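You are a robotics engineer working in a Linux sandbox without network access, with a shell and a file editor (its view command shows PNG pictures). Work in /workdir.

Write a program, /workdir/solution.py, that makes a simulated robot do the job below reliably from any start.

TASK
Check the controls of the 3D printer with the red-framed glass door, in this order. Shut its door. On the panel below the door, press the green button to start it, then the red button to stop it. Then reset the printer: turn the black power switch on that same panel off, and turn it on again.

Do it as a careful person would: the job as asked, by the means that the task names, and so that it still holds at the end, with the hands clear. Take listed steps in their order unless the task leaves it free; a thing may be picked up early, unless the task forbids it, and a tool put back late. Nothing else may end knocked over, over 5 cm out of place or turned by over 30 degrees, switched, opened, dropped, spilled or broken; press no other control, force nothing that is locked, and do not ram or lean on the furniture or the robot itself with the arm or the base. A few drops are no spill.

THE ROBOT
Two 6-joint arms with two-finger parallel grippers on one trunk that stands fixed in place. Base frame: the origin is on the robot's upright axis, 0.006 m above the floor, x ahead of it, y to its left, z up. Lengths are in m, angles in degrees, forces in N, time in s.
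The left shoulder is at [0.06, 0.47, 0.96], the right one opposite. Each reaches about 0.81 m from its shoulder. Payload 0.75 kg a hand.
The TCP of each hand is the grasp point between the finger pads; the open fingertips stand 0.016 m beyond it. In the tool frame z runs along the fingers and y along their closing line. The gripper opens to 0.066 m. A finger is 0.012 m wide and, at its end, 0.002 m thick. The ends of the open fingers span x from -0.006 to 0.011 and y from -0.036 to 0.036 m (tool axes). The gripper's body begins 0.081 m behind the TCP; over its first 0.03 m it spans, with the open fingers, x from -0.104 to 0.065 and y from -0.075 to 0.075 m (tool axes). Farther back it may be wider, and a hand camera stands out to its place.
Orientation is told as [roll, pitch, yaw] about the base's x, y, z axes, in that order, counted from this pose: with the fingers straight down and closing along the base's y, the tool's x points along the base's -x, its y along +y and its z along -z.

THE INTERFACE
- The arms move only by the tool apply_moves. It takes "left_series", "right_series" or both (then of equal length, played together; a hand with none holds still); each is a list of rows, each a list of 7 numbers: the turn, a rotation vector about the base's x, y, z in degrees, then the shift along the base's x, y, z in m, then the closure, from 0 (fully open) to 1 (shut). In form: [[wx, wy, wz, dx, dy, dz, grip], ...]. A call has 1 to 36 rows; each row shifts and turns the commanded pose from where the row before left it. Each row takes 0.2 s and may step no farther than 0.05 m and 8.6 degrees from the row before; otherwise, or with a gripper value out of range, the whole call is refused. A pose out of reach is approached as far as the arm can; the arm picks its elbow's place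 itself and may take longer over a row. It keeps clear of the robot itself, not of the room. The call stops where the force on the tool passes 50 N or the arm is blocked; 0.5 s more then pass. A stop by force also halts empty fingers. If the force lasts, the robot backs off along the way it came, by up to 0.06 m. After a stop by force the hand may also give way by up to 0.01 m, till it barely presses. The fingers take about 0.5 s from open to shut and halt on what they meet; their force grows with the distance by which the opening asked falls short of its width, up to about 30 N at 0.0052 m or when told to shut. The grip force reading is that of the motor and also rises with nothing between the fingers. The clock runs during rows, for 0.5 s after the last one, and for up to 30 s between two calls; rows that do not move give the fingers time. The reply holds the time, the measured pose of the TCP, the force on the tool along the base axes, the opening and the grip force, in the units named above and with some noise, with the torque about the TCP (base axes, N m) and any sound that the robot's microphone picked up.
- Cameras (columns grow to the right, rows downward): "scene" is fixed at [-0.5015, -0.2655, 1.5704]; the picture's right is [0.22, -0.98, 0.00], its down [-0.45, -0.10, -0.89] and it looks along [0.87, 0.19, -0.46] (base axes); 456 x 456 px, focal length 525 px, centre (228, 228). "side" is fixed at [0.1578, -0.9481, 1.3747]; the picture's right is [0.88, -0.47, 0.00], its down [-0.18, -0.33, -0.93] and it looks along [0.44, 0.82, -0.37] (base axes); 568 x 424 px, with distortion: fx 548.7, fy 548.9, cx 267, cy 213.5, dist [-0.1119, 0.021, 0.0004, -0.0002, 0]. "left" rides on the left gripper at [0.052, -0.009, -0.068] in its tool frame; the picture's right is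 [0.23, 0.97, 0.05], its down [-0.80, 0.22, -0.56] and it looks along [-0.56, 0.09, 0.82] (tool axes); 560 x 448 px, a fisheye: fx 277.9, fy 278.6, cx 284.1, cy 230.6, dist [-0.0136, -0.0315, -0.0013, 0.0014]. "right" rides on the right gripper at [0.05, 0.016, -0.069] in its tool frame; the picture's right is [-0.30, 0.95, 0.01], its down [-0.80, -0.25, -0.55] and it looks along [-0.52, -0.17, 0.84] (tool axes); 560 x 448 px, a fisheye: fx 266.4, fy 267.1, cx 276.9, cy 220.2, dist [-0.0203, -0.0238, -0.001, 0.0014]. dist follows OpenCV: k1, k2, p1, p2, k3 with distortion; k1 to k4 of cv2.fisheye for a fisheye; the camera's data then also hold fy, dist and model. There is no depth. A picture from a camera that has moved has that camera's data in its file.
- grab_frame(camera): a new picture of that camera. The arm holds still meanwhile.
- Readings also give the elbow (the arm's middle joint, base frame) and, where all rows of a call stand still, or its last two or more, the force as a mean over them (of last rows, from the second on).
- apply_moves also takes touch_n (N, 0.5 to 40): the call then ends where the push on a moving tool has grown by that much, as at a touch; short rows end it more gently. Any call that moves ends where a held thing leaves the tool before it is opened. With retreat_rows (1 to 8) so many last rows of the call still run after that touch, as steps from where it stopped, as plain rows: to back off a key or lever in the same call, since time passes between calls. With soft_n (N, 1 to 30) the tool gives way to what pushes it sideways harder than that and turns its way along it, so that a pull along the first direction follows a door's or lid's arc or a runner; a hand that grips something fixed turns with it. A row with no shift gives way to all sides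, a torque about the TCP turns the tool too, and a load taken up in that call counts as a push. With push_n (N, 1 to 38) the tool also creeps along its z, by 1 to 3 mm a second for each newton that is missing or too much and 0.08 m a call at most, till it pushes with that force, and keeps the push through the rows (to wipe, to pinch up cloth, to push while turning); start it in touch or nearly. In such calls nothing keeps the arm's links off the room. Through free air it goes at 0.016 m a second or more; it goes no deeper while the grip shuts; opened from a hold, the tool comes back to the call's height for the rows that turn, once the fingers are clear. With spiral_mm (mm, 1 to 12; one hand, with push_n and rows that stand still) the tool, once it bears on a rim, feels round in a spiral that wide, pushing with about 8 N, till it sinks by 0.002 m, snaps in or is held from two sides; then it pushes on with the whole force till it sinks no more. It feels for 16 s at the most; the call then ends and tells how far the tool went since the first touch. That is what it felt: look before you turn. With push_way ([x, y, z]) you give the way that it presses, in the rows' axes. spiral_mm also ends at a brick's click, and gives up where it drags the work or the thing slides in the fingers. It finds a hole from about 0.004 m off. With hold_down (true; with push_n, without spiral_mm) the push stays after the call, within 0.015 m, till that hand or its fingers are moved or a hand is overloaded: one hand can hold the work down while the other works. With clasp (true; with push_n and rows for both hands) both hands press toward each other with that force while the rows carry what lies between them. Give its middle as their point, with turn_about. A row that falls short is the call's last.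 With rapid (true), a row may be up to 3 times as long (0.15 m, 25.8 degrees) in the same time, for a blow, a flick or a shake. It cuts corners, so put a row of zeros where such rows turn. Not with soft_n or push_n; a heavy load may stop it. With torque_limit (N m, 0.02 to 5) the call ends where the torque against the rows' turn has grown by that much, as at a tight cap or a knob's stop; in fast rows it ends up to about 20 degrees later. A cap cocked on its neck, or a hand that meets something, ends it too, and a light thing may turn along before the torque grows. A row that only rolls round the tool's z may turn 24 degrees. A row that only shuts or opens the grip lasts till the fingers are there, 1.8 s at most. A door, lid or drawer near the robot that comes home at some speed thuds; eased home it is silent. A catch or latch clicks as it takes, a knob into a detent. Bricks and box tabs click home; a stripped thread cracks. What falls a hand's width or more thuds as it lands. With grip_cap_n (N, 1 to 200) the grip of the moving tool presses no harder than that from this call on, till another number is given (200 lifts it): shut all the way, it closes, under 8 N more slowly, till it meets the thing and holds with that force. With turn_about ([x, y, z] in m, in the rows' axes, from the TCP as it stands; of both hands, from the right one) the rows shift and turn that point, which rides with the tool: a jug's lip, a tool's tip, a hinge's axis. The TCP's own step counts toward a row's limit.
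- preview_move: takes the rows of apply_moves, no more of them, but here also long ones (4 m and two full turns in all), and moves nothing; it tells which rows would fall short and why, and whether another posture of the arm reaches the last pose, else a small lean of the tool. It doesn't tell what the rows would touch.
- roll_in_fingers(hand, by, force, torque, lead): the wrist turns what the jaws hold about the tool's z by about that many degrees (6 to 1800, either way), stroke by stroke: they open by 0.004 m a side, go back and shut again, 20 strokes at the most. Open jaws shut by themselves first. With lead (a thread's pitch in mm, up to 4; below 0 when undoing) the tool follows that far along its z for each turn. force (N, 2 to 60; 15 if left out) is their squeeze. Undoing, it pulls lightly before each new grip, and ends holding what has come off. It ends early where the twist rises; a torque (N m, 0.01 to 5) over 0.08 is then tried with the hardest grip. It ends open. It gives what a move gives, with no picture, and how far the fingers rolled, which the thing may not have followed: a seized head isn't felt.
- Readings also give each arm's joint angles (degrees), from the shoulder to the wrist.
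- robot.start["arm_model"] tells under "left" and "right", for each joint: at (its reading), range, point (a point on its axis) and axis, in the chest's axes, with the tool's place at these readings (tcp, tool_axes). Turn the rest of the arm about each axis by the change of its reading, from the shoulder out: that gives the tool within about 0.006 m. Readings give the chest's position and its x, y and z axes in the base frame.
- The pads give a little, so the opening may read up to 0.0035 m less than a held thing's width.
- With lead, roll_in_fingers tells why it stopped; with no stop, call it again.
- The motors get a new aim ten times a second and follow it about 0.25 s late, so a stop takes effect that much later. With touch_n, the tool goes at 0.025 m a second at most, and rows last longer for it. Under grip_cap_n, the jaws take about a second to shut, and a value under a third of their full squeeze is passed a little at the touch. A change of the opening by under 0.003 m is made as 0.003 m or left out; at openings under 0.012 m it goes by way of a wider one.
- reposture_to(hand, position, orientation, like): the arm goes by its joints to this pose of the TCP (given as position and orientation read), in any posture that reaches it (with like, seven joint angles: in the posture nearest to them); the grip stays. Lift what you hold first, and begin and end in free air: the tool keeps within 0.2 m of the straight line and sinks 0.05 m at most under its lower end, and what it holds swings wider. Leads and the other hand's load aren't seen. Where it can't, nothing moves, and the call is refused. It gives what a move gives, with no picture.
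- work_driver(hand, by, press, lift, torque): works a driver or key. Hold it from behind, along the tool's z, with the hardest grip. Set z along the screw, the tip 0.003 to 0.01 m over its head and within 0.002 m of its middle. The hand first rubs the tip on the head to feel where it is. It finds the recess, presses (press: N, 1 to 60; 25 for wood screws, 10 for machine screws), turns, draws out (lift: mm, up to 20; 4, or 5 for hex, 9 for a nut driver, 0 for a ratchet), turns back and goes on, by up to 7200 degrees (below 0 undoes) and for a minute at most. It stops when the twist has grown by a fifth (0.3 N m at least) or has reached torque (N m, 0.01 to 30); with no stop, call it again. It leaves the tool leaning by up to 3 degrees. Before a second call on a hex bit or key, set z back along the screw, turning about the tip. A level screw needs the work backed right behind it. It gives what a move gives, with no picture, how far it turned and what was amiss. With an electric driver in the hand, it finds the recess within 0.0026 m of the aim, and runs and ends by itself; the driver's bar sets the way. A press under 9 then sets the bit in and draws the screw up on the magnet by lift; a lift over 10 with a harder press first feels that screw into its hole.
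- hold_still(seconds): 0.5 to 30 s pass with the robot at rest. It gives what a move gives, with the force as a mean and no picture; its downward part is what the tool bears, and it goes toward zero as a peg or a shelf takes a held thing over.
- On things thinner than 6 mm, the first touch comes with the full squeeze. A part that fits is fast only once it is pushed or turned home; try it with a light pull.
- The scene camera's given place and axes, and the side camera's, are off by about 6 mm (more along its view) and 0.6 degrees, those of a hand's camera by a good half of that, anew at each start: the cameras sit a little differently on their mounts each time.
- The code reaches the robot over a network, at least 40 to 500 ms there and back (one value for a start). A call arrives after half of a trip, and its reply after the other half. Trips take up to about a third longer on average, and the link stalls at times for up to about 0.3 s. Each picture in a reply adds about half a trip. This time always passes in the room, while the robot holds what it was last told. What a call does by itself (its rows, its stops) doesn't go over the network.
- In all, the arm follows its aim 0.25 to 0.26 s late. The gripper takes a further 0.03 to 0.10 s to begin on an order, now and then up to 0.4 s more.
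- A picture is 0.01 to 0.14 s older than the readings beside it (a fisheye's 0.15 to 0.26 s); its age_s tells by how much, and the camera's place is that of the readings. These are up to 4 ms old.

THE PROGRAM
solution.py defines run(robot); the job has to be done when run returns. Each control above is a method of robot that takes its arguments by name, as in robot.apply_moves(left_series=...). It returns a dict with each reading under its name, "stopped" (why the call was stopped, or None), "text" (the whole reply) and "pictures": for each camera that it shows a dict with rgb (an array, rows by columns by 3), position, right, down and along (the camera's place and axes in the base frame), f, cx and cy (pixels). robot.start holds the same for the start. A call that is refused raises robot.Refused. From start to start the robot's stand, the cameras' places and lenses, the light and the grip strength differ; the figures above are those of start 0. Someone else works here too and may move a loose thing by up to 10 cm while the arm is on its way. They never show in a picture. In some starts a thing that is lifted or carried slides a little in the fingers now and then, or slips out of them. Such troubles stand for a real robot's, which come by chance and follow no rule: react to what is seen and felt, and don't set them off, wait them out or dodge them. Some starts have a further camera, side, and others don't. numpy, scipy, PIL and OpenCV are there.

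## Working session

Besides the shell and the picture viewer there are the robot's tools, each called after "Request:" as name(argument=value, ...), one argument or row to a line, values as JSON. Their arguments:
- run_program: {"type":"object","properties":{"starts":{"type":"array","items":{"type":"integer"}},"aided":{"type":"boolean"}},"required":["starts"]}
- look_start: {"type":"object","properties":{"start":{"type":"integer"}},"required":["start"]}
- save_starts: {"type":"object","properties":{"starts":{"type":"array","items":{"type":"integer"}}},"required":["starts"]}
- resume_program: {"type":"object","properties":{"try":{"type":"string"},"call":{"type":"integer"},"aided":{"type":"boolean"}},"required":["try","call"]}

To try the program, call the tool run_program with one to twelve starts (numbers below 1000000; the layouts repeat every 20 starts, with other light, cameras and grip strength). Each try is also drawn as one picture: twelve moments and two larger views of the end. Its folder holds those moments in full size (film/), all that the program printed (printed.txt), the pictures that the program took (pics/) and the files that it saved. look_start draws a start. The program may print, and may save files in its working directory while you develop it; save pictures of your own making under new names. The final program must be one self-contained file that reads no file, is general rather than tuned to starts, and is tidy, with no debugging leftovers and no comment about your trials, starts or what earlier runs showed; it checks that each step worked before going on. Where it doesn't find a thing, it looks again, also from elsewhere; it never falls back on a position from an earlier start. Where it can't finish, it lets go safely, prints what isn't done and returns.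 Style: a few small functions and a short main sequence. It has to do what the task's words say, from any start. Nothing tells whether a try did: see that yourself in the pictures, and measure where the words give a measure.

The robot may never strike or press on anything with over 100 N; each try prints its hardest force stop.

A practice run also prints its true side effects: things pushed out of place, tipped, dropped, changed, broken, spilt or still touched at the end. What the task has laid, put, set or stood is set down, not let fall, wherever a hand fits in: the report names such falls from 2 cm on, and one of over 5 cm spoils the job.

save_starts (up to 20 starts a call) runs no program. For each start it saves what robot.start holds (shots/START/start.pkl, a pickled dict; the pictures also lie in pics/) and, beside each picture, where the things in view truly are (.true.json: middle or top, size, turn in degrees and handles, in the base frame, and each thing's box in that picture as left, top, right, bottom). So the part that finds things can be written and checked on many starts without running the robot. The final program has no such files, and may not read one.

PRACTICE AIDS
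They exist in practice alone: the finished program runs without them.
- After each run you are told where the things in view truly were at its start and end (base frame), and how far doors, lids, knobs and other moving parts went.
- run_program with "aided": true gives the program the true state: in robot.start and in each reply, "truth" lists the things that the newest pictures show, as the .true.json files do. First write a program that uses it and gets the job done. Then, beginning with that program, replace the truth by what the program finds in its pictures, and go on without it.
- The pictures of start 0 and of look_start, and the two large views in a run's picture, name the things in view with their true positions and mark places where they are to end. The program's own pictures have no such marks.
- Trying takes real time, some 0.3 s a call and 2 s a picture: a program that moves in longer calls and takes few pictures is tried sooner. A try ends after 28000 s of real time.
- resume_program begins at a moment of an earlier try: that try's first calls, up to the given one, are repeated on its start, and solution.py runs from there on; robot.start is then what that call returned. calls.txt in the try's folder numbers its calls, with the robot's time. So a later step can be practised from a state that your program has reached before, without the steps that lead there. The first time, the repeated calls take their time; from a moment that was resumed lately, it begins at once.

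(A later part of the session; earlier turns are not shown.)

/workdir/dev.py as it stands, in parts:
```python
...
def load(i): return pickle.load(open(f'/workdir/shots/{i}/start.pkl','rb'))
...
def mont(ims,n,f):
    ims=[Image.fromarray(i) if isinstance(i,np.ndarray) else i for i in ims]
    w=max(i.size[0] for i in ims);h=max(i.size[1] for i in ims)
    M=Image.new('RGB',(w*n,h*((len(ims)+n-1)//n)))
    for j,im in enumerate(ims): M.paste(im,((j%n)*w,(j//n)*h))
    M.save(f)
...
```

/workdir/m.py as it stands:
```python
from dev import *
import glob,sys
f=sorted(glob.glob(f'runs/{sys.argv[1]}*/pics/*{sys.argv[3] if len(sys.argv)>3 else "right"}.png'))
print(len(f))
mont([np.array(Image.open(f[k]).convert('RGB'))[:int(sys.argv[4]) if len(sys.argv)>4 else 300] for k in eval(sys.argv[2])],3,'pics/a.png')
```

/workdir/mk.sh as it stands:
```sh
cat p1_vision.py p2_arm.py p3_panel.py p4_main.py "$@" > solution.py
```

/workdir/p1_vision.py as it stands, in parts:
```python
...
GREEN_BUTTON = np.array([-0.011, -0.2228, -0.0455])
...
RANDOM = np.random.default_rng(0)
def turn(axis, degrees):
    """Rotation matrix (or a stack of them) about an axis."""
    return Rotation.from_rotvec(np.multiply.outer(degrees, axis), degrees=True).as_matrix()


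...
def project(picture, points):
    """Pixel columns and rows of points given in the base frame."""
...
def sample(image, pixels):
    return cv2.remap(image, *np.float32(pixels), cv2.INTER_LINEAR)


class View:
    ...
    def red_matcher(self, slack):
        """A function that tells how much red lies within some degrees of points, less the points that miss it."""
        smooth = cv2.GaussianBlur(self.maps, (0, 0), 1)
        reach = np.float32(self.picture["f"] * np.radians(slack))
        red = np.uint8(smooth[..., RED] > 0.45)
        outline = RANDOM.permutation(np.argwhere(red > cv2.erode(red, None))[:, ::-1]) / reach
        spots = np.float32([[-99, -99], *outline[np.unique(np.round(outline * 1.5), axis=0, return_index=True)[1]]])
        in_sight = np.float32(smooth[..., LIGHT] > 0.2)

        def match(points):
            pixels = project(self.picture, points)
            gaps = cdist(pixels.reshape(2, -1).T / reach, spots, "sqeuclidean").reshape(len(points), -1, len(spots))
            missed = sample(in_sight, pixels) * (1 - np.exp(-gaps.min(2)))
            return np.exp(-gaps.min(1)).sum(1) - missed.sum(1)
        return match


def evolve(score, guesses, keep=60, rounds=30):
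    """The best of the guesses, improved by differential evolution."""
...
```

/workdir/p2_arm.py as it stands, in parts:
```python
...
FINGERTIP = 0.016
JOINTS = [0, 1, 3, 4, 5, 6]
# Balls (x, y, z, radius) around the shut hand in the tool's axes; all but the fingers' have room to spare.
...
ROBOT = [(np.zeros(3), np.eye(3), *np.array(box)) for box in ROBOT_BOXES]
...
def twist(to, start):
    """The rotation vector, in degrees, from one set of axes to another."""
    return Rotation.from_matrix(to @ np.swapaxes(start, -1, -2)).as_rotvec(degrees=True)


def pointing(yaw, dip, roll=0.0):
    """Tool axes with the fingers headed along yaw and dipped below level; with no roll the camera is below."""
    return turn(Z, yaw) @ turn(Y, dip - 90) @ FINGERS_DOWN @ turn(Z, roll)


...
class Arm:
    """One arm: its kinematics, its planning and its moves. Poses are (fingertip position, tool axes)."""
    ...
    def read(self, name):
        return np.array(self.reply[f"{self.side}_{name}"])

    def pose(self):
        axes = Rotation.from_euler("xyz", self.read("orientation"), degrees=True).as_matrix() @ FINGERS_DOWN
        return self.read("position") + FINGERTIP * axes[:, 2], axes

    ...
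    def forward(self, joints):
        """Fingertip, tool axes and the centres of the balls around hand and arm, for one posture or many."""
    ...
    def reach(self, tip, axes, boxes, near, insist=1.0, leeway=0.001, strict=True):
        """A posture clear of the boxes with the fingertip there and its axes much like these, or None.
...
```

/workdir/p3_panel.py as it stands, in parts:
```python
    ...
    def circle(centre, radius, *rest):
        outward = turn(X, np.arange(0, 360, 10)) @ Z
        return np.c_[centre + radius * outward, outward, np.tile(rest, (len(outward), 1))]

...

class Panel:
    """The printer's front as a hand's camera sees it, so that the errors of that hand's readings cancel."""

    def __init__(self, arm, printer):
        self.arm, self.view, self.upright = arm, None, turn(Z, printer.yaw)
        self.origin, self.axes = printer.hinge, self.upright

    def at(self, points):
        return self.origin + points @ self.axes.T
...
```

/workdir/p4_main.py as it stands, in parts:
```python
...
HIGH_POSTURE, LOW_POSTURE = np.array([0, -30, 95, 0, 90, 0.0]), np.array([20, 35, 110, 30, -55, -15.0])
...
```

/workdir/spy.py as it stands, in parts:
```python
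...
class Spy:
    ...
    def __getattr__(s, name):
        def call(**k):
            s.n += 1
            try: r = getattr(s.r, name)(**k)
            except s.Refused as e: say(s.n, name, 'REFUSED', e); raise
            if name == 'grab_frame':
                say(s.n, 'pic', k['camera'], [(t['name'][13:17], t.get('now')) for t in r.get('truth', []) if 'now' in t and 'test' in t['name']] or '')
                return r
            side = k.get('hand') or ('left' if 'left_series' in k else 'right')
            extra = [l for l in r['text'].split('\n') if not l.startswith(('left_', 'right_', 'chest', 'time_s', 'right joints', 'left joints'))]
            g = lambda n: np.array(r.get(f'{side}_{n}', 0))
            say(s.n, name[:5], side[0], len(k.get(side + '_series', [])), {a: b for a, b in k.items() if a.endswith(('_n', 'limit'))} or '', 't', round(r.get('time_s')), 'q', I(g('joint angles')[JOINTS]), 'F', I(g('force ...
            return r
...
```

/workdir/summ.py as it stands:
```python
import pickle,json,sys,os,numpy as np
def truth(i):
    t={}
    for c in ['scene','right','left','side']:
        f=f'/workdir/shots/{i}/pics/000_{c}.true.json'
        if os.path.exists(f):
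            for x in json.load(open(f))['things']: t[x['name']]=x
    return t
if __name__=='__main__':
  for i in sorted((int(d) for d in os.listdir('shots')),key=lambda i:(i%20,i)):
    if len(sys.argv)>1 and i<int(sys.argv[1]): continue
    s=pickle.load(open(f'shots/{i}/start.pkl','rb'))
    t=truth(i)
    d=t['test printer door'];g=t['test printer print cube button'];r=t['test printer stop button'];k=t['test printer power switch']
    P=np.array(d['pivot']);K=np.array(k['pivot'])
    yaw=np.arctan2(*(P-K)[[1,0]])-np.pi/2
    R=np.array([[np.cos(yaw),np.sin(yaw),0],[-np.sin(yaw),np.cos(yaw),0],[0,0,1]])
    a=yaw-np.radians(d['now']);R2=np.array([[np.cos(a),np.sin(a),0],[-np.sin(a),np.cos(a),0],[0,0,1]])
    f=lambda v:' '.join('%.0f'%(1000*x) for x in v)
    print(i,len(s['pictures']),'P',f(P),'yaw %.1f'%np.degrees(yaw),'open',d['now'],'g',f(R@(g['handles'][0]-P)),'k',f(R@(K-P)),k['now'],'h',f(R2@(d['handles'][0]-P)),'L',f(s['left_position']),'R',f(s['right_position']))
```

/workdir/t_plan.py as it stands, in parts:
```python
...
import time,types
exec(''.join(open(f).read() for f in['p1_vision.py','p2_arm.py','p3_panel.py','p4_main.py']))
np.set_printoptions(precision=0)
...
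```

```bash
cd /workdir && sed -i "s/'right joints', 'left joints'/'right joints', 'left joints', 'stops so far'/" spy.py; grep -v "glide" runs/008_start4/log.txt | sed -n '/face_panel DONE/,/switch_angle/p' | head -52 | cut -c1-150; python3 m.py 008_start4 3,4,5,6,7,8,9,10,11
```

```text
# face_panel DONE
# attitude_at [ 0 12 0]
30 apply r 5 t 77 q [ 12 4 156 63 -74 -17] F [ -2 -3 -10] M [32 27 23] w 0.0
# go [ -85 -385 19] err [ 0.1 -0.8 1.3]
31 apply r 14 t 81 q [ -3 8 146 49 -65 -20] F [-11 4 3] M [-23 -27 -24] w 0.0
# go [ -12 -385 19] err [-0.8 0.5 -0. ]
32 apply r 12 {'push_n': 12} t 84 q [ -6 9 143 47 -63 -20] F [-18 8 6] M [-17 -25 -32] w 0.0
33 apply r 12 {'push_n': 22} t 87 q [ -8 10 142 46 -62 -20] F [-27 17 7] M [ 8 5 -17] w 0.0 ['heard: click']
34 repos r 0 t 88 q [ -4 9 145 48 -65 -20] F [10 -3 -9] M [28 32 20] w 0.0
# push True 15.5
35 apply r 6 t 90 q [ 6 5 153 57 -70 -19] F [11 -1 -9] M [26 32 24] w 0.0
# go [ -60 -385 19] err [0.4 0.2 1.8]
# latch_door DONE
# attitude_at [ 0 18 1]
36 apply r 16 t 94 q [ 20 29 122 76 -68 -29] F [-11 -4 5] M [-28 -26 -15] w 0.0
# go [ -56 -223 -46] err [-1.2 -1. -0.5]
37 pic right
# fit 268 tip [ -66.2 -219. -46.4] moved [-9.1 4.7 -0.4] rot [-4.8 -3. 2.4]
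38 apply r 5 t 96 q [ 14 30 118 72 -65 -32] F [-12 -2 6] M [-17 -22 -31] w 0.0
# go [ -23 -223 -46] err [ 0.9 -0.1 0.2]
39 pic right
# fit 247 tip [ -23. -220.9 -41.9] moved [-0.9 2. 3.4] rot [-4.4 -2.3 2.3]
40 apply r 2 t 98 q [ 14 30 117 73 -64 -33] F [-12 -1 5] M [-36 -23 -16] w 0.0
# go [ -23 -223 -46] err [1.1 1.1 0.4]
41 pic right
# fit 229 tip [ -21.7 -221.2 -45.2] moved [ 0.2 0.5 -0.1] rot [-4. -1.8 2.1]
42 apply r 12 {'push_n': 6} t 102 q [ 11 31 114 71 -61 -34] F [-16 2 5] M [-14 -22 -39] w 0.0 ['heard: click']
43 repos r 0 t 102 q [ 13 31 116 73 -63 -33] F [ 9 1 -2] M [27 22 31] w 0.0
# push True 0.7
44 apply r 4 t 104 q [ 18 30 120 77 -66 -32] F [ 12 3 -10] M [31 23 32] w 0.0
# go [ -51 -223 -46] err [-0.2 -1.6 -4.8]
# press_button DONE
# attitude_at [ 0 18 0]
45 apply r 7 t 106 q [ 14 23 133 71 -67 -24] F [ 11 4 -10] M [28 24 10] w 0.0
# go [ -56 -290 -46] err [-0.2 -0.4 -0.2]
46 pic right
# fit 227 tip [ -54.5 -294.5 -45.8] moved [ 1.7 -3.8 -0.1] rot [-4.9 -2.9 2.9]
47 apply r 4 t 108 q [ 9 25 130 65 -65 -25] F [-12 0 6] M [-25 -23 -28] w 0.0
# go [ -23 -290 -46] err [-0.1 -0.1 1.2]
48 pic right
# fit 187 tip [ -23.9 -289.7 -41.6] moved [-0.9 0.8 2.7] rot [-4.6 -2.6 2.8]
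49 apply r 2 t 110 q [ 9 25 130 65 -65 -25] F [-12 1 6] M [-32 -16 -16] w 0.0
# go [ -23 -290 -46] err [ 0.2 1. -0. ]
50 pic right
# fit 182 tip [ -22.3 -288.7 -45. ] moved [0.5 0.6 0.5] rot [-4.6 -2.6 2.6]
51 apply r 12 {'push_n': 6} t 114 q [ 5 26 127 63 -62 -25] F [-16 3 6] M [-20 -23 -32] w 0.0 ['heard: click']
52 repos r 0 t 115 q [ 8 26 129 64 -64 -24] F [ 8 -1 -2] M [23 27 15] w 0.0
# push True 0.0
53 apply r 4 t 116 q [ 13 24 133 68 -67 -22] F [ 10 0 -11] M [30 26 27] w 0.0
# go [ -51 -290 -46] err [ 0.7 -0.6 0.2]
# press_button DONE
# attitude_at [0 5 0]
21
```

View /workdir/pics/a.png

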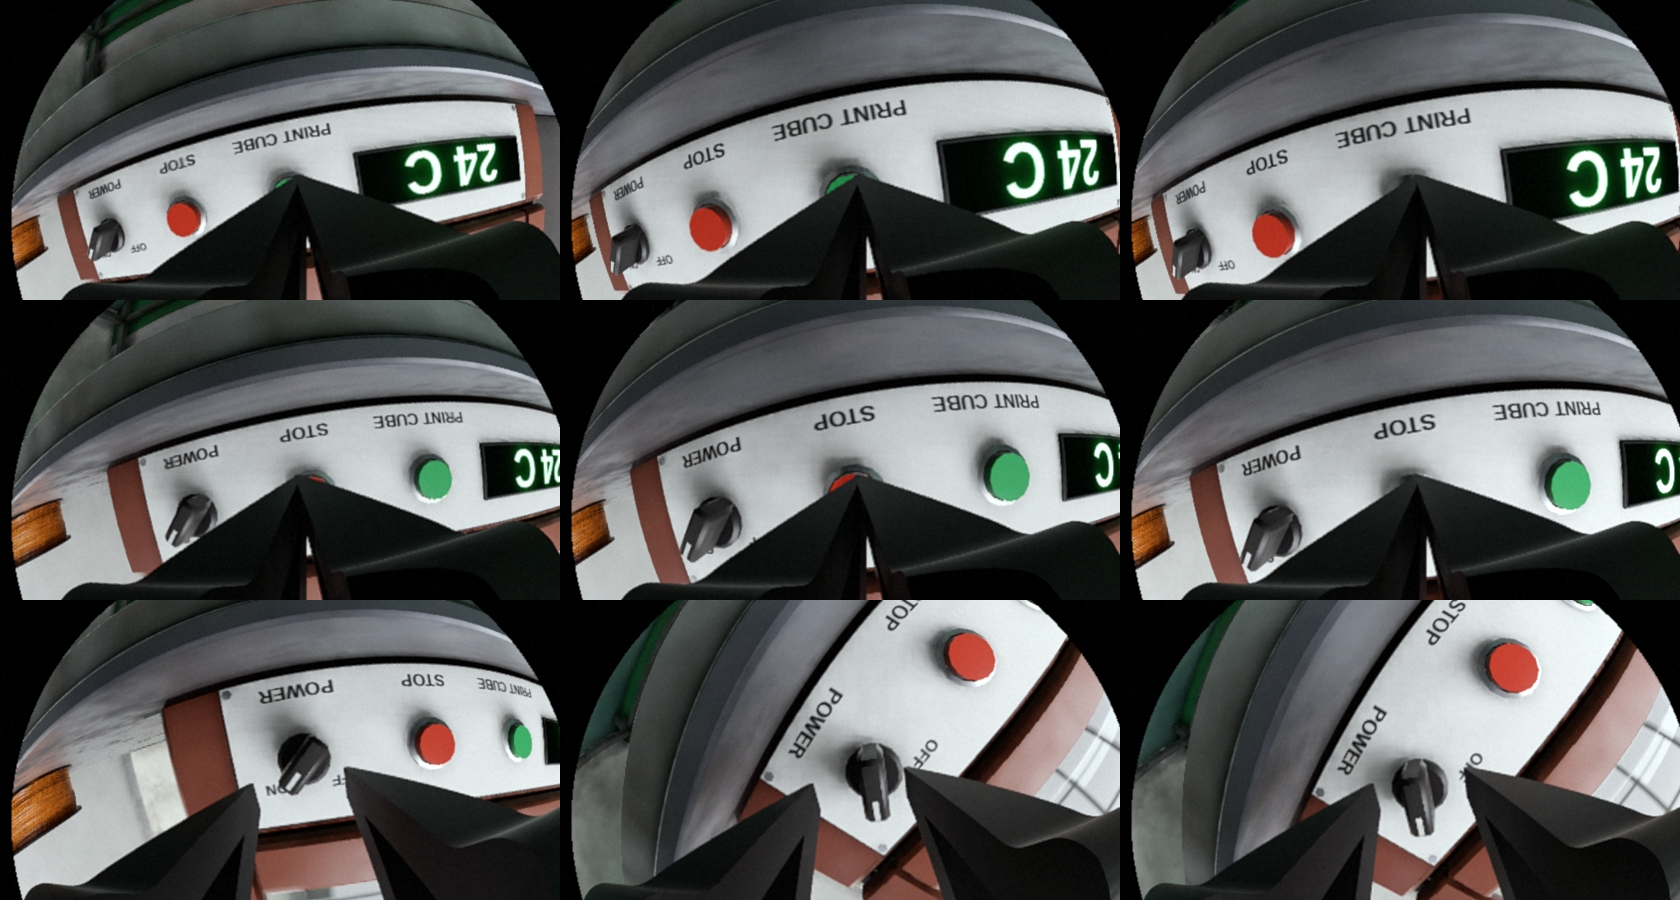

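```bash
cd /workdir && sed -n '48,54p' runs/008_start4/calls.txt | cut -c1-250; cat > solution.py <<'E'
import numpy as np
def run(robot):
    def st(tag,r):
        g=robot.grab_frame(camera='right')
        print(tag,r['time_s'],r['right_position'],r['right_force'],[l for l in r['text'].split('\n') if 'heard' in l],[(t['name'][13:17],t.get('now')) for t in r.get('truth',[])+g['truth'] if 'button' in t['name']])
    a=np.radians(-51+2.6);w=[np.cos(a),np.sin(a),0.0]
    st('start',robot.start)
    r=robot.apply_moves(right_series=[[0,0,0,0,0,0,1]]*12,push_n=6,push_way=w,hold_down=True);st('held',r)
    r=robot.hold_still(seconds=1);st('still',r)
    robot.grab_frame(camera='side');robot.grab_frame(camera='scene')
E
```

```text
48 108.5 s grab_frame
49 110.0 s apply_moves
50 110.2 s grab_frame
51 113.7 s apply_moves
52 114.7 s reposture_to
53 116.2 s apply_moves
54 117.5 s apply_moves
```

Request:
resume_program(
  try="008_start4",
  call=50,
  aided=true,
)

```text
start 4: the program ran to its end; ended at 117 s after 7 calls; force stops 0; side effects: printer stop is still touched; picture: runs/009_start4/film.png
truly, at the start (base frame, m): test printer door middle [0.544, -0.353, 1.105], turned to 63.3 degrees (shut 0.0, open 110.0); test printer print cube button middle [0.571, -0.572, 0.877], slid to -0.0 (shut 0.0, open 0.004); test printer stop button middle [0.519, -0.615, 0.877], slid to -0.0 (shut 0.0, open 0.004); test printer power switch middle [0.461, -0.651, 0.877], turned to 90.0 degrees (shut 0.0, open 90.0)
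truly, at the end (base frame, m): test printer door middle [0.583, -0.579, 1.105], turned to -0.0 degrees (shut 0.0, open 110.0); test printer print cube button middle [0.571, -0.572, 0.877], slid to -0.0 (shut 0.0, open 0.004); test printer stop button middle [0.521, -0.617, 0.877], slid to 0.0033 (shut 0.0, open 0.004); test printer power switch middle [0.461, -0.651, 0.877], turned to 90.0 degrees (shut 0.0, open 90.0); build plate middle [0.703, -0.721, 0.974], turned 39.0 degrees
truly, parts that move: test printer door turns from 0 (shut) to 110 (open) degrees: 63.3 at the start, -0 to 63.3 on the way, -0 at the end; test printer print cube button slides from 0 (shut) to 4 (open) mm: -0 at the start, -0 to 3.5 on the way, -0 at the end; test printer stop button slides from 0 (shut) to 4 (open) mm: -0 at the start, -0 to 3.3 on the way, 3.3 at the end; test printer power switch turns from 0 (shut) to 90 (open) degrees: 90 at the start, 90 to 90 on the way, 90 at the end; test printer print head slides from 0 (shut) to 260 (open) mm: 0 at the start, 0 to 0 on the way, 0 at the end
start 110.2 [0.4942, -0.5697, 0.8899] [-11.5, 0.3, 5.9] [] [('prin', -0.0), ('stop', -0.0), ('prin', -0.0), ('stop', -0.0)]
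held 113.7 [0.5091, -0.586, 0.8891] [-15.4, 3.0, 6.6] ['heard: click'] [('prin', -0.0), ('stop', 0.0027), ('prin', -0.0), ('stop', 0.0028)]
still 115.7 [0.5096, -0.586, 0.889] [-15.1, 3.6, 6.9] [] [('prin', -0.0), ('stop', 0.0033), ('prin', -0.0), ('stop', 0.0033)]
```

```bash
cd /workdir && sh mk.sh spy.py; cat > t_tip.py <<'E'
from t_panel import *
def toolpic(i):
    st=load(i);arm=Arm(types.SimpleNamespace(start=st),'right');tip,ax=arm.pose();c=dict(st['pictures']['right'])
    c['position']=(c['position']-tip)@ax
    for k in('right','down','along'):c[k]=c[k]@ax
    return c
if __name__=='__main__':
  C=[toolpic(i) for i in range(60)]
  P=np.array([c['position'] for c in C])*1000;print(P.mean(0),P.std(0),P.min(0),P.max(0))
  ims=[]
  for i in(0,1,4,5,9,8,12,33):
    c=C[i];u,v=project(c,np.zeros(3)).astype(int);u-=130;v-=50
    im=cv2.resize((255*(c['rgb'][v:v+130,u:u+260]/255)**.6).astype(np.uint8),None,fx=3,fy=3,interpolation=cv2.INTER_CUBIC)
    for x,col in((.006,(255,0,0)),(0,(0,255,0)),(-.006,(0,0,255))):
        for y in(-.033,.033):
            p=(project(c,np.array([x,y,0]))-[u,v]+.5)*3-.5;cv2.circle(im,tuple(np.round(p).astype(int)),2,col,-1)
    ims.append(im)
  mont(ims,2,'pics/a.png')
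E
python3 t_tip.py
```

```text
[ 51.1  14.9 -86.7] [2.7 3.6 1.9] [ 46.    8.3 -89.7] [ 57.9  21.2 -83.8]
```

View /workdir/pics/a.png

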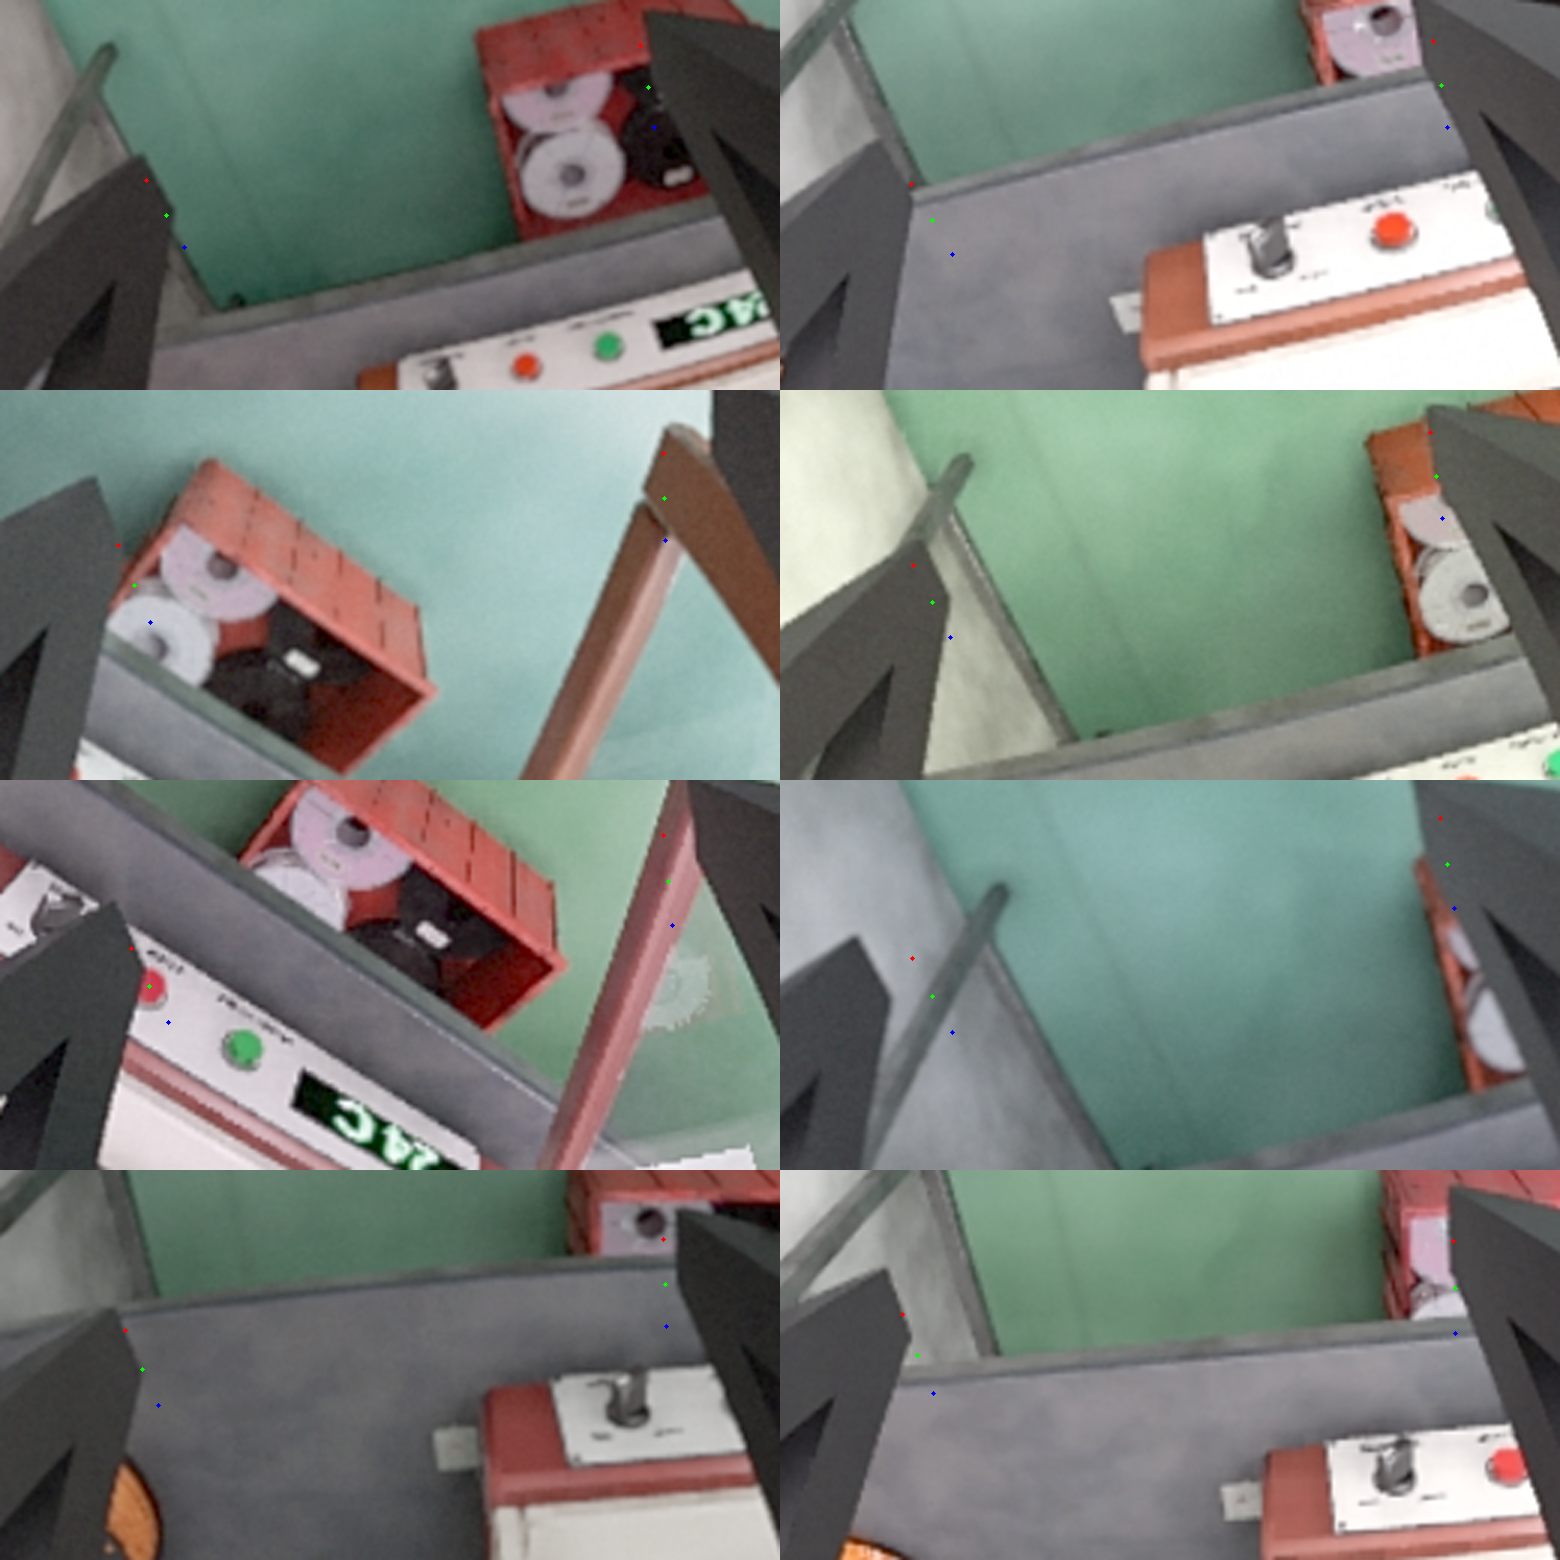

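```bash
cd /workdir && cat > t_tip2.py <<'E'
from t_tip import *
C=[toolpic(i) for i in range(60)]
def corners(m,s):
    ax,az,bx,bz,cx,dx,dy,th=m
    return np.array([[ax+dx,.033+th+dy,az-.02],[ax,.033+th,az],[ax,.033,az],[bx,.033,bz],[bx+cx,.033,bz-.03]])*[1,s,1]
def model(m):
    P=[];T=[]
    for s in(-1,1):
        c=corners(m,s)
        for a,b in((0,1),(2,3),(3,4)):
            P.append(np.linspace(c[a],c[b],12)[1:-1]);T.append(np.tile(s*(c[b]-c[a])/np.linalg.norm(c[b]-c[a]),(10,1)))
    return np.vstack(P),np.vstack(T)
c=C[0];u,v=project(c,np.zeros(3)).astype(int);u-=130;v-=50
px=lambda p:(np.array(p)+.5)/3-.5+[u,v]
def r0(m):
    L,R=project(c,corners(m,-1)).T,project(c,corners(m,1)).T
    cr=lambda a,b,p:((b-a)[0]*(p-a)[1]-(b-a)[1]*(p-a)[0])/np.linalg.norm(b-a)
    return np.r_[L[2]-px((143,155)),L[3]-px((172,212)),R[2]-px((645,12)),R[3]-px((655,80)),cr(L[3],L[4],px((135,388))),cr(R[3],R[4],px((780,320))),cr(L[1],L[0],px((0,240))),cr(R[1],R[0],px((780,45))),(m-m0)*100]
m0=np.array([.011,0,.001,0,-.005,0,.01,.0015]);m=least_squares(r0,m0).x;print(m*1000)
Gs=[np.log(c['rgb'].astype(np.float32).max(2)+20) for c in C]
def geom(c,m,d):
    P,T=model(m);p=project(c,P-d);t=project(c,P-d+.001*T)-p;t/=np.linalg.norm(t,axis=0);return p,np.array([-t[1],t[0]])
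def coarse(c,g,m):
    p,n=geom(c,m,0);gb=cv2.GaussianBlur(g,(0,0),1.5);P=model(m)[0]
    def score(ds):
        p=project(c,P-ds[:,None]);d=sample(gb,p+2.5*n[:,None])-sample(gb,p-2.5*n[:,None])
        return np.tanh(d/.25).sum(1)
    d=evolve(score,RANDOM.normal(0,.005,(4000,3)));return d,score(d[None])[0]
for it in range(2):
    R=[coarse(c,g,m) for c,g in zip(C,Gs)];D=np.array([r[0] for r in R]);print('scores',np.sort([r[1] for r in R])[[0,1,2,3,10,30,59]])
    E=[]
    for c,g,d in zip(C,Gs,D):
        p,n=geom(c,m,d);st=np.arange(-4,4.1,.25);sl=gaussian_filter1d(sample(g,p[...,None]+n[...,None]*st),3,order=1,mode='nearest');E.append((p+n*st[sl.argmax(1)],n))
    def res(x):
        P=model(x[:8])[0];Dd=x[8:].reshape(-1,3)
        return np.concatenate([np.sum(n*(project(c,P-d)-p),0) for c,d,(p,n) in zip(C,Dd,E)]+[Dd.mean(0)[:2]/.0001,[(max(x[1],x[3]))/.0001],(x[:8]-m0)/.01])
    f=least_squares(res,np.r_[m,D.ravel()],x_scale=.001,loss='soft_l1',max_nfev=12);m=f.x[:8];D=f.x[8:].reshape(-1,3)
    print(m*1000,'res',np.median(abs(f.fun)),'mean',D.mean(0)*1000,'std',D.std(0)*1000,'max',abs(D).max(0)*1000)
for i in(0,1,4,5,9,8):print(i,D[i]*1000)
E
python3 t_tip2.py
```

```text
[ 9.3  1.3 -0.9  2.1 -1.7  6.2  4.3 -1. ]
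scores [42.9 43.6 44.  44.5 48.4 53.1 59. ]
[10.  -0.1 -0.3  0.1 -4.1  5.   7.  -0.1] res 0.4640966205457173 mean [ 0.  -1.2  0.2] std [3.  1.9 4.5] max [ 8.5  5.5 15.4]
scores [42.8 44.7 45.4 45.7 49.  56.1 59.7]
[ 9.9 -0.  -0.   0.  -5.4  4.4  8.3  0.7] res 0.44275562743402463 mean [-0.  -1.2  0.4] std [2.8 2.  3.8] max [8.5 5.5 9.6]
0 [-0.1 -1.6 -0.1]
1 [-2.4  0.9 -4.7]
4 [-8.5 -3.8  6.6]
5 [ 2.3 -0.8 -4.1]
9 [-4.3 -3.   3.6]
8 [-3.5  2.6  4.5]
```

```bash
cd /workdir && python3 - <<'E'
s=open('p3_panel.py').read()
s=s.replace('''class Panel:''','''def camera_error(arm, picture):
    """How far the hand's camera sits from its given place, in the tool's axes, by the outlines of the open fingers."""
    tip, axes = arm.pose()
    corners = FINGER_OUTLINE + arm.read("grip_width") / 2 * Y
    lines = np.linspace(corners[:-1], corners[1:], 13)[1:-1]
    lines = np.hstack([lines, lines[::-1] * [1, -1, 1]])
    outward = np.cross(lines[:-1] - (picture["position"] - tip) @ axes, np.diff(lines, axis=0)).reshape(-1, 3)
    outward *= 0.001 / np.linalg.norm(outward, axis=1, keepdims=True)
    light = cv2.GaussianBlur(np.log(picture["rgb"].max(2) + np.float32(20)), (0, 0), 1.5)

    def score(errors):
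        points = lines[:-1].reshape(-1, 3) - errors[:, None]
        outer, inner = (sample(light, project(picture, tip + (points + way) @ axes.T)) for way in (outward, -outward))
        return np.tanh(2 * (outer - inner)).sum(1)

    return evolve(score, RANDOM.normal(0, 0.005, (8000, 3)))


class Panel:''')
open('p3_panel.py','w').write(s)
s=open('p2_arm.py').read()
s=s.replace('''JOINTS = [0, 1''','''# The outline of a finger's end as the hand's camera sees it, in the tool's axes, from the fingertip.
FINGER_OUTLINE = np.array([[0.0143, 0.009, -0.02], [0.01, 0.0003, 0], [0, 0, 0], [-0.0054, 0, -0.03]])
JOINTS = [0, 1''')
open('p2_arm.py','w').write(s)
E
cat > t_tip3.py <<'E'
from t_tip import *
ims=[]
for run,i,ks,w in[('007',1,(-1,-2,-7),.0281),('008',0,(-1,-2),.0281),('008',4,(-1,-2),.0281),('008',5,(-1,),.0277),('008',9,(-1,-2),.0281),('004',8,(1,),.066),('004',9,(1,),.066),('003',0,(1,2),.066)]:
    f=sorted(glob.glob(f'runs/{run}_start{i}/pics/*right.png'));out=[]
    for k in(0,)+ks:
        c=toolpic(i);c['rgb']=np.array(Image.open(f[k]).convert('RGB'));ww=w if k else .066
        d=camera_error(types.SimpleNamespace(pose=lambda:(np.zeros(3),np.eye(3)),read=lambda n:ww),c);out.append(d*1000)
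        if (i,k) in((1,0),(1,-1),(4,-1),(8,1),(0,2),(9,0)):
            u,v=project(c,np.zeros(3)).astype(int);u-=150;v-=80
            im=cv2.resize((255*(c['rgb'][v:v+170,u:u+300]/255)**.6).astype(np.uint8),None,fx=2.5,fy=2.5,interpolation=cv2.INTER_CUBIC)
            for s in(1,-1):
                co=(FINGER_OUTLINE+ww/2*Y)*[1,s,1]-d
                for p in project(c,np.linspace(co[:-1],co[1:],10).reshape(-1,3)).T: cv2.circle(im,tuple(np.round((p-[u,v]+.5)*2.5-.5).astype(int)),1,(255,255,0),-1)
            ims.append(im)
    print(i,*out)
mont(ims[:6],2,'pics/a.png')
E
python3 t_tip3.py
```

```text
1 [-2.5  1.  -5.2] [-4.5  0.2  3.9] [ 1.  -4.6 -8.9] [-4.4  0.3  3. ]
0 [ 0.1 -1.5 -0.7] [-2.  -2.2  3.7] [ 0.3 -1.5  0.1]
4 [-8.5 -3.7  5.9] [-9.6 -3.8  9.1] [-9.7 -3.8  8.4]
5 [ 2.3 -0.8 -4.4] [ 1.3 -1.3 -1.6]
9 [-4.  -2.9  3.9] [-6.  -3.6  7.2] [-4.2 -3.   3.3]
8 [-3.2  2.5  3.7] [-3.4  2.5  4. ]
9 [-4.  -2.9  3.8] [-4.1 -2.8  2.7]
0 [ 0.  -1.5 -0.8] [-0.3 -1.6 -0.6] [-0.2 -1.2 -1.2]
```

View /workdir/pics/a.png

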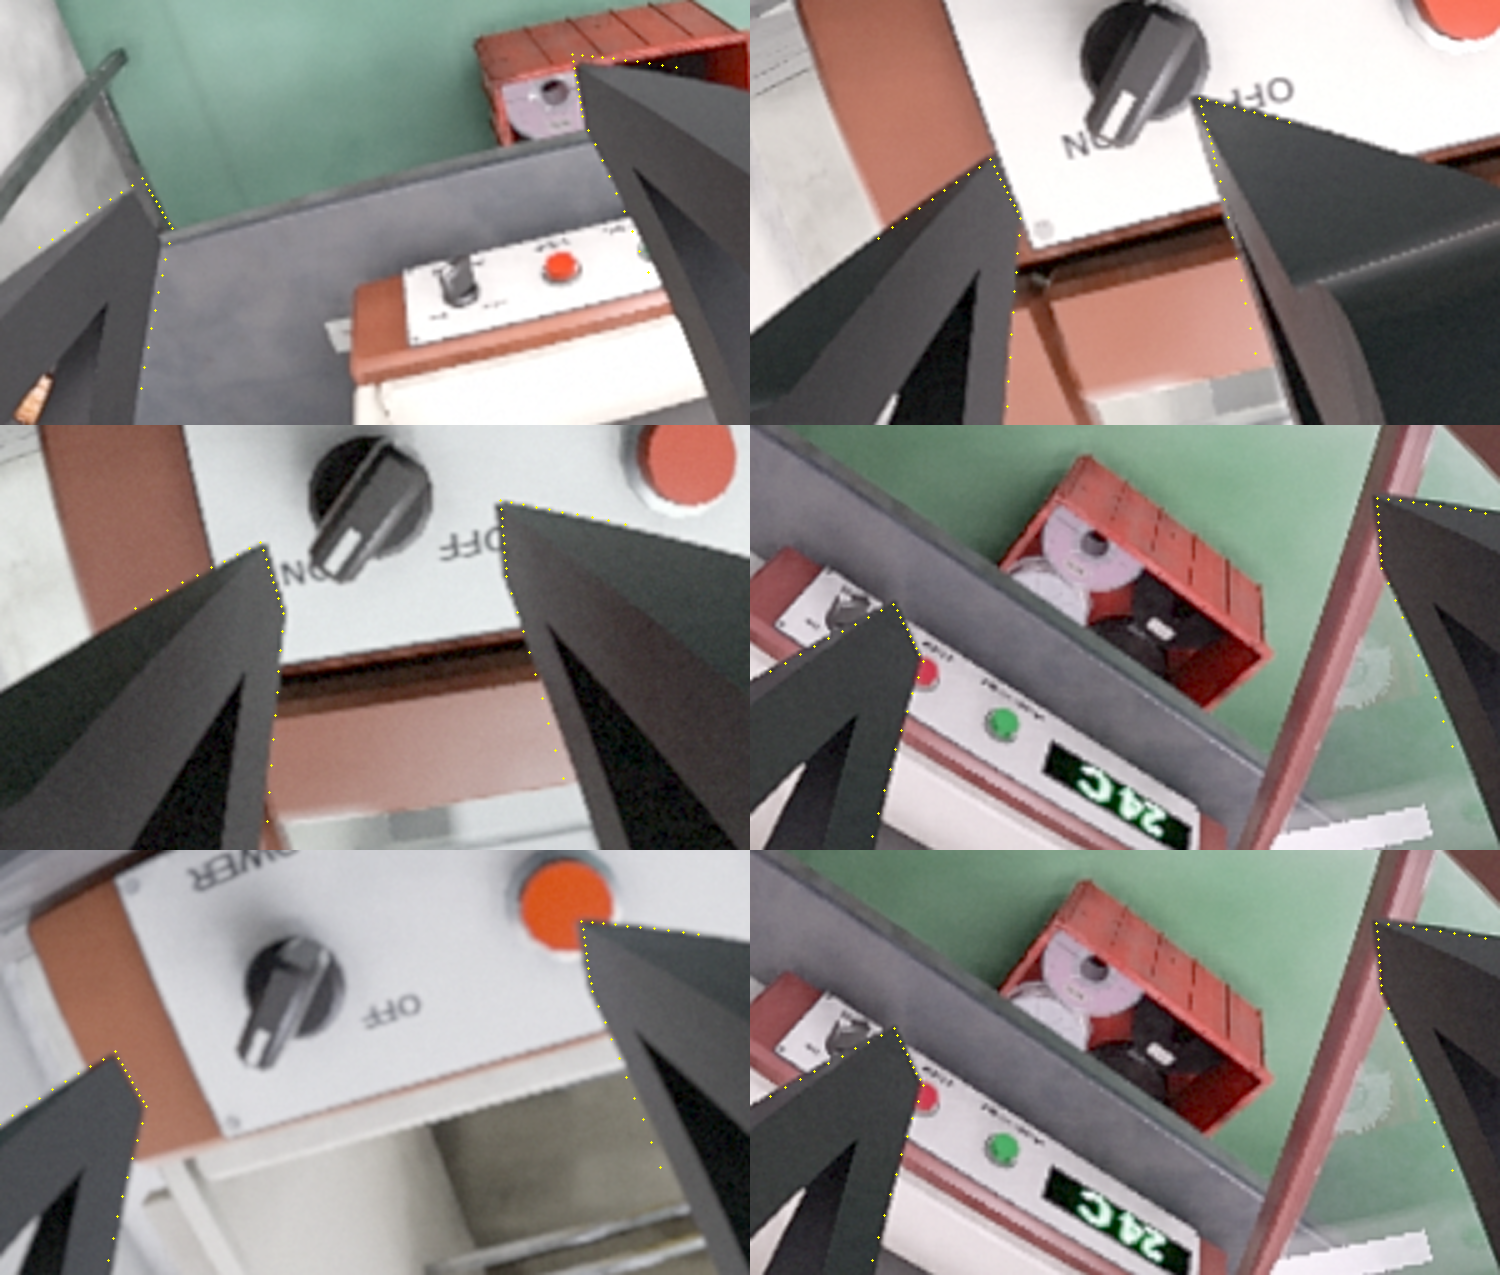

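```bash
cd /workdir && sed -i 's/ax,az,bx,bz,cx,dx,dy,th=m/ax,az,bx,bz,cx,dx,dy,th,cy=m/; s/\[bx+cx,.033,bz-.03\]/[bx+cx,.033+cy,bz-.03]/; s/m0=np.array(\[.011,0,.001,0,-.005,0,.01,.0015\])/m0=np.array([.011,0,.001,0,-.005,0,.01,.0015,.002])/; s/x\[:8\]/x[:9]/g; s/x\[8:\]/x[9:]/g' t_tip2.py; python3 t_tip2.py
```

```text
[  9.3   1.3  -0.2   1.  -11.7   6.2   4.3  -1.    5. ]
scores [41.  42.5 44.2 45.  49.2 53.8 58.2]
[  9.9   0.   -0.1  -0.1 -11.7   5.    7.2   0.4   3.7] res 0.3582045902627249 mean [-0.  -1.1  0.3] std [2.8 2.  3.8] max [8.6 5.4 9.5]
scores [44.4 45.4 45.7 46.  49.8 56.5 59.7]
[  9.7  -0.   -0.1   0.  -10.4   4.4   8.3   1.5   2.8] res 0.28129764777109695 mean [ 0.  -0.9  0.3] std [3.  2.  4.2] max [ 8.7  5.4 16.9]
0 [-0.1 -1.3 -0.4]
1 [-2.1  1.2 -4.9]
4 [-8.6 -3.7  6.8]
5 [ 2.3 -0.7 -4.2]
9 [-4.5 -2.7  3.6]
8 [-3.5  2.9  4.2]
```

```bash
cd /workdir && sed -i 's/^FINGER_OUTLINE = .*/FINGER_OUTLINE = np.array([[0.0141, 0.0095, -0.02], [0.0098, 0.0004, 0], [0, 0, 0], [-0.0104, 0.0028, -0.03]])/' p2_arm.py; python3 t_tip3.py; cat > t_reach.py <<'E'
import os;os.environ['OMP_NUM_THREADS']='1';os.environ['OPENBLAS_NUM_THREADS']='1'
from dev import load,pose
import time,types
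exec(''.join(open(f).read() for f in['p1_vision.py','p2_arm.py','p3_panel.py','p4_main.py']))
I=lambda a:np.round(a).astype(int)
for i in range(20):
    rb=types.SimpleNamespace(start=load(i));P,y,a=pose(i);y=np.degrees(y);out=[i,I(P*1000),round(y)]
    for s,m in(('right',1),('left',-1)):
        arm=Arm(rb,s);near=LOW_POSTURE*[m,1,1,m,1,m]
        if i==0: print(arm.limits)
        p=P+turn(Z,y)@(GREEN_BUTTON+.01*X)
        if np.linalg.norm(p-arm.pivots[1])>.85: continue
        q=arm.reach(p,pointing(y,18),ROBOT,near,insist=.2,strict=False);t,ax,_=arm.forward(q)
        out+=['|',s[0],I(1000*np.linalg.norm(p-arm.pivots[1])),I(q),I(np.linalg.norm(t-p)*1000),I(twist(ax,pointing(y,18)))]
    print(' '.join(' '.join(map(str,out)).split()))
for i in(8,28,48,9,29,49): P,y,a=pose(i);print(i,P,np.degrees([y,a]))
E
python3 t_reach.py; grep -v "glide" runs/008_start8/log.txt | tail -12 | cut -c1-140;  grep -v "glide" runs/008_start11/log.txt | tail -6 | cut -c1-140
```

```text
1 [-2.7  1.3 -5.2] [-4.1  0.8  1.8] [ 1.2 -4.6 -9.8] [-3.7  1.1  0.2]
0 [ 0.  -1.3 -1.1] [-1.6 -2.   3.4] [ 1.  -0.9 -2. ]
4 [-8.6 -3.6  6. ] [-9.  -3.7  7.9] [-9.3 -3.7  8.2]
5 [ 2.4 -0.6 -5. ] [ 2.3 -0.9 -5.1]
9 [-4.1 -2.7  3.7] [-5.5 -3.2  5.5] [-3.7 -2.4  1.7]
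8 [-3.4  2.9  3.8] [-3.4  2.9  3.8]
9 [-4.1 -2.7  3.6] [-4.1 -2.6  2.4]
0 [ 0.  -1.3 -1.1] [-0.3 -1.2 -0.9] [-0.1 -1.  -1.3]
[[-175. -104.    2. -175. -105. -175.]
 [ 175.   70.  178.  175.  126.  175.]]
[[-175. -104.    2. -175. -105. -175.]
 [ 175.   70.  178.  175.  126.  175.]]
0 [665 -38 909] 2 | r 653 [ 26 42 94 43 -35 -29] 0 [ 0 -1 1]
1 [532 151 911] 0 | r 622 [ 56 45 88 79 -53 -48] 0 [ 1 -1 1] | l 723 [ 62 62 52 92 -48 -69] 0 [ -4 -1 -10]
2 [663 199 921] -7 | r 734 [ 50 62 49 93 -44 -74] 0 [ 3 -1 9] | l 762 [ 48 62 51 80 -29 -66] 0 [ -5 -2 -11]
3 [644 235 916] -1 | r 758 [ 48 62 50 89 -31 -72] 0 [ 5 1 15] | l 743 [ 49 62 52 85 -39 -68] 0 [-3 -3 -6]
4 [ 747 -435 923] -50 | r 532 [ 8 32 112 73 -57 -36] 0 [ 0 -1 1]
5 [639 169 922] 5 | r 735 [ 45 58 59 80 -36 -65] 0 [ 1 -2 2] | l 800 [ 42 62 55 14 -20 -3] 23 [-13 -7 -41]
6 [526 176 906] -1 | r 635 [ 59 48 82 83 -55 -52] 0 [ 1 -1 1] | l 701 [ 63 62 54 91 -55 -67] 0 [-2 -2 -3]
7 [635 234 908] 0 | r 757 [ 48 62 51 87 -30 -70] 0 [ 5 1 14] | l 743 [ 49 62 53 84 -38 -66] 0 [-4 -2 -8]
8 [646 272 914] 5 | r 802 [ 42 62 56 10 -20 -2] 27 [11 -7 31] | l 742 [ 46 62 52 86 -40 -68] 0 [-3 -2 -8]
9 [ 681 -374 919] -52 | r 456 [ 20 27 124 82 -66 -30] 0 [ 0 -1 1]
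10 [689 109 909] -2 | r 723 [ 41 57 62 79 -39 -61] 0 [ 1 -2 2]
11 [596 281 914] -4 | r 748 [ 55 62 49 94 -36 -73] 0 [ 6 2 18] | l 670 [ 51 49 80 72 -45 -49] 0 [-2 -2 -3]
12 [575 157 909] -5 | r 645 [ 56 50 77 86 -56 -55] 0 [ 1 -1 1] | l 734 [ 59 62 53 87 -43 -67] 0 [-3 -1 -8]
13 [573 227 916] 0 | r 704 [ 57 59 58 90 -51 -68] 0 [ 1 -2 2] | l 699 [ 56 57 62 86 -50 -63] 0 [-2 -3 -3]
14 [ 733 -369 923] -39 | r 544 [ 8 30 115 62 -52 -32] 0 [ 0 -1 1]
15 [ 770 -396 918] -45 | r 564 [ 9 35 106 71 -54 -38] 0 [ 0 -1 1]
16 [ 714 -178 916] -39 | r 535 [ 35 38 101 89 -65 -43] 0 [ 0 -1 1]
17 [618 238 918] -2 | r 739 [ 53 62 50 92 -42 -73] 0 [4 0 9] | l 719 [ 52 58 59 83 -45 -64] 0 [-2 -3 -3]
18 [601 233 920] -3 | r 721 [ 55 62 50 94 -50 -73] 0 [ 2 -1 5] | l 707 [ 54 56 63 82 -46 -62] 0 [-2 -3 -3]
19 [603 227 915] -4 | r 716 [ 56 62 51 94 -51 -72] 0 [ 2 -1 4] | l 710 [ 54 57 63 82 -45 -61] 0 [-2 -3 -3]
8 [0.646 0.272 0.914] [  4.9628 108.1   ]
28 [0.646 0.272 0.914] [  4.9628 108.1   ]
48 [0.646 0.272 0.914] [  4.9628 108.1   ]
9 [ 0.681 -0.374  0.919] [-51.5906  60.3   ]
29 [ 0.681 -0.374  0.919] [-51.5906  60.3   ]
49 [ 0.681 -0.374  0.919] [-51.5906  60.3   ]
# attitude_at [ 0 11 1]
36 apply r 5 t 90 q [ 49 36 100 59 -53 -38] F [ 0 -3 -9] M [ 0 28 34] w 0.0
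# go [-105 -385 19] err [-1.3 -1.4 -9.1]
37 apply r 17 t 94 q [ 42 45 79 61 -42 -48] F [-15 -13 4] M [ -7 -27 -19] w 0.0
# go [ -12 -385 19] err [-1.1 -0.5 -2.1]
38 apply r 12 {'push_n': 12} t 97 q [ 41 48 72 63 -40 -52] F [-36 -24 7] M [-14 -31 -27] w 0.0 ['heard: click']
39 repos r 0 t 98 q [ 42 48 77 61 -42 -48] F [ 18 14 -11] M [ 5 31 23] w 0.0
# push True 8.5
40 apply r 6 t 100 q [ 46 40 90 58 -49 -42] F [15 14 -8] M [ 6 31 13] w 0.0
# go [ -60 -385 19] err [-0.5 0.7 -4.4]
# latch_door DONE
Traceback (most recent call last): File "solution.py", line 711, in run try: _run(Spy(robot)) ~~~~^^^^^^^^^^^^ File "solution.py", line 661,
9 repos r 0 t 43 q [ 53 6 56 -23 62 59] F [-10 -15 -16] M [-20 33 -6] w 0.0
10 repos r 0 t 44 q [ 77 17 46 -45 57 70] F [ -5 -22 -17] M [-15 29 -19] w 0.0
11 repos r 0 t 46 q [100 28 36 -67 52 81] F [ 5 -27 -15] M [-22 27 -32] w 0.0
12 repos r 0 t 47 q [ 92 44 33 -69 55 86] F [ 1 -29 -9] M [11 -6 33] w 0.0
13 apply_moves REFUSED row 5 steps farther than a row can; nothing moved
Traceback (most recent call last): File "solution.py", line 711, in run try: _run(Spy(robot)) ~~~~^^^^^^^^^^^^ File "solution.py", line 657,
```

```bash
cd /workdir && python3 - <<'E'
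s=open('p3_panel.py').read()
s=s.replace("outward *= 0.001 /","outward *= 0.0005 /").replace("(0, 0), 1.5)\n\n    def score(errors)","(0, 0), 1)\n\n    def score(errors)").replace("np.tanh(2 * (outer - inner)).sum(1)","np.arcsinh(10 * (outer - inner)).sum(1)")
open('p3_panel.py','w').write(s)
E
python3 t_tip3.py
```

```text
1 [-3.5  1.6 -2.2] [-3.5  1.1 -0.3] [  1.3  -4.6 -10. ] [-3.6  1.1 -0.1]
0 [-0.1 -1.3 -0.9] [-0.5 -1.4 -0.1] [ 0.9 -0.7 -2.7]
4 [-8.5 -3.6  6.2] [-8.6 -3.6  6.4] [-8.7 -3.7  6.7]
5 [ 2.4 -0.6 -4.9] [ 2.5 -0.6 -5.2]
9 [-4.3 -2.7  3.1] [-4.7 -2.8  3.5] [-3.8 -2.3  1.4]
8 [-3.4  2.9  3.8] [-3.4  2.9  3.8]
9 [-4.3 -2.7  3.1] [-4.3 -2.7  2.8]
0 [-0.1 -1.3 -0.9] [ 0.  -1.  -1.1] [ 0.1 -1.  -1.2]
```

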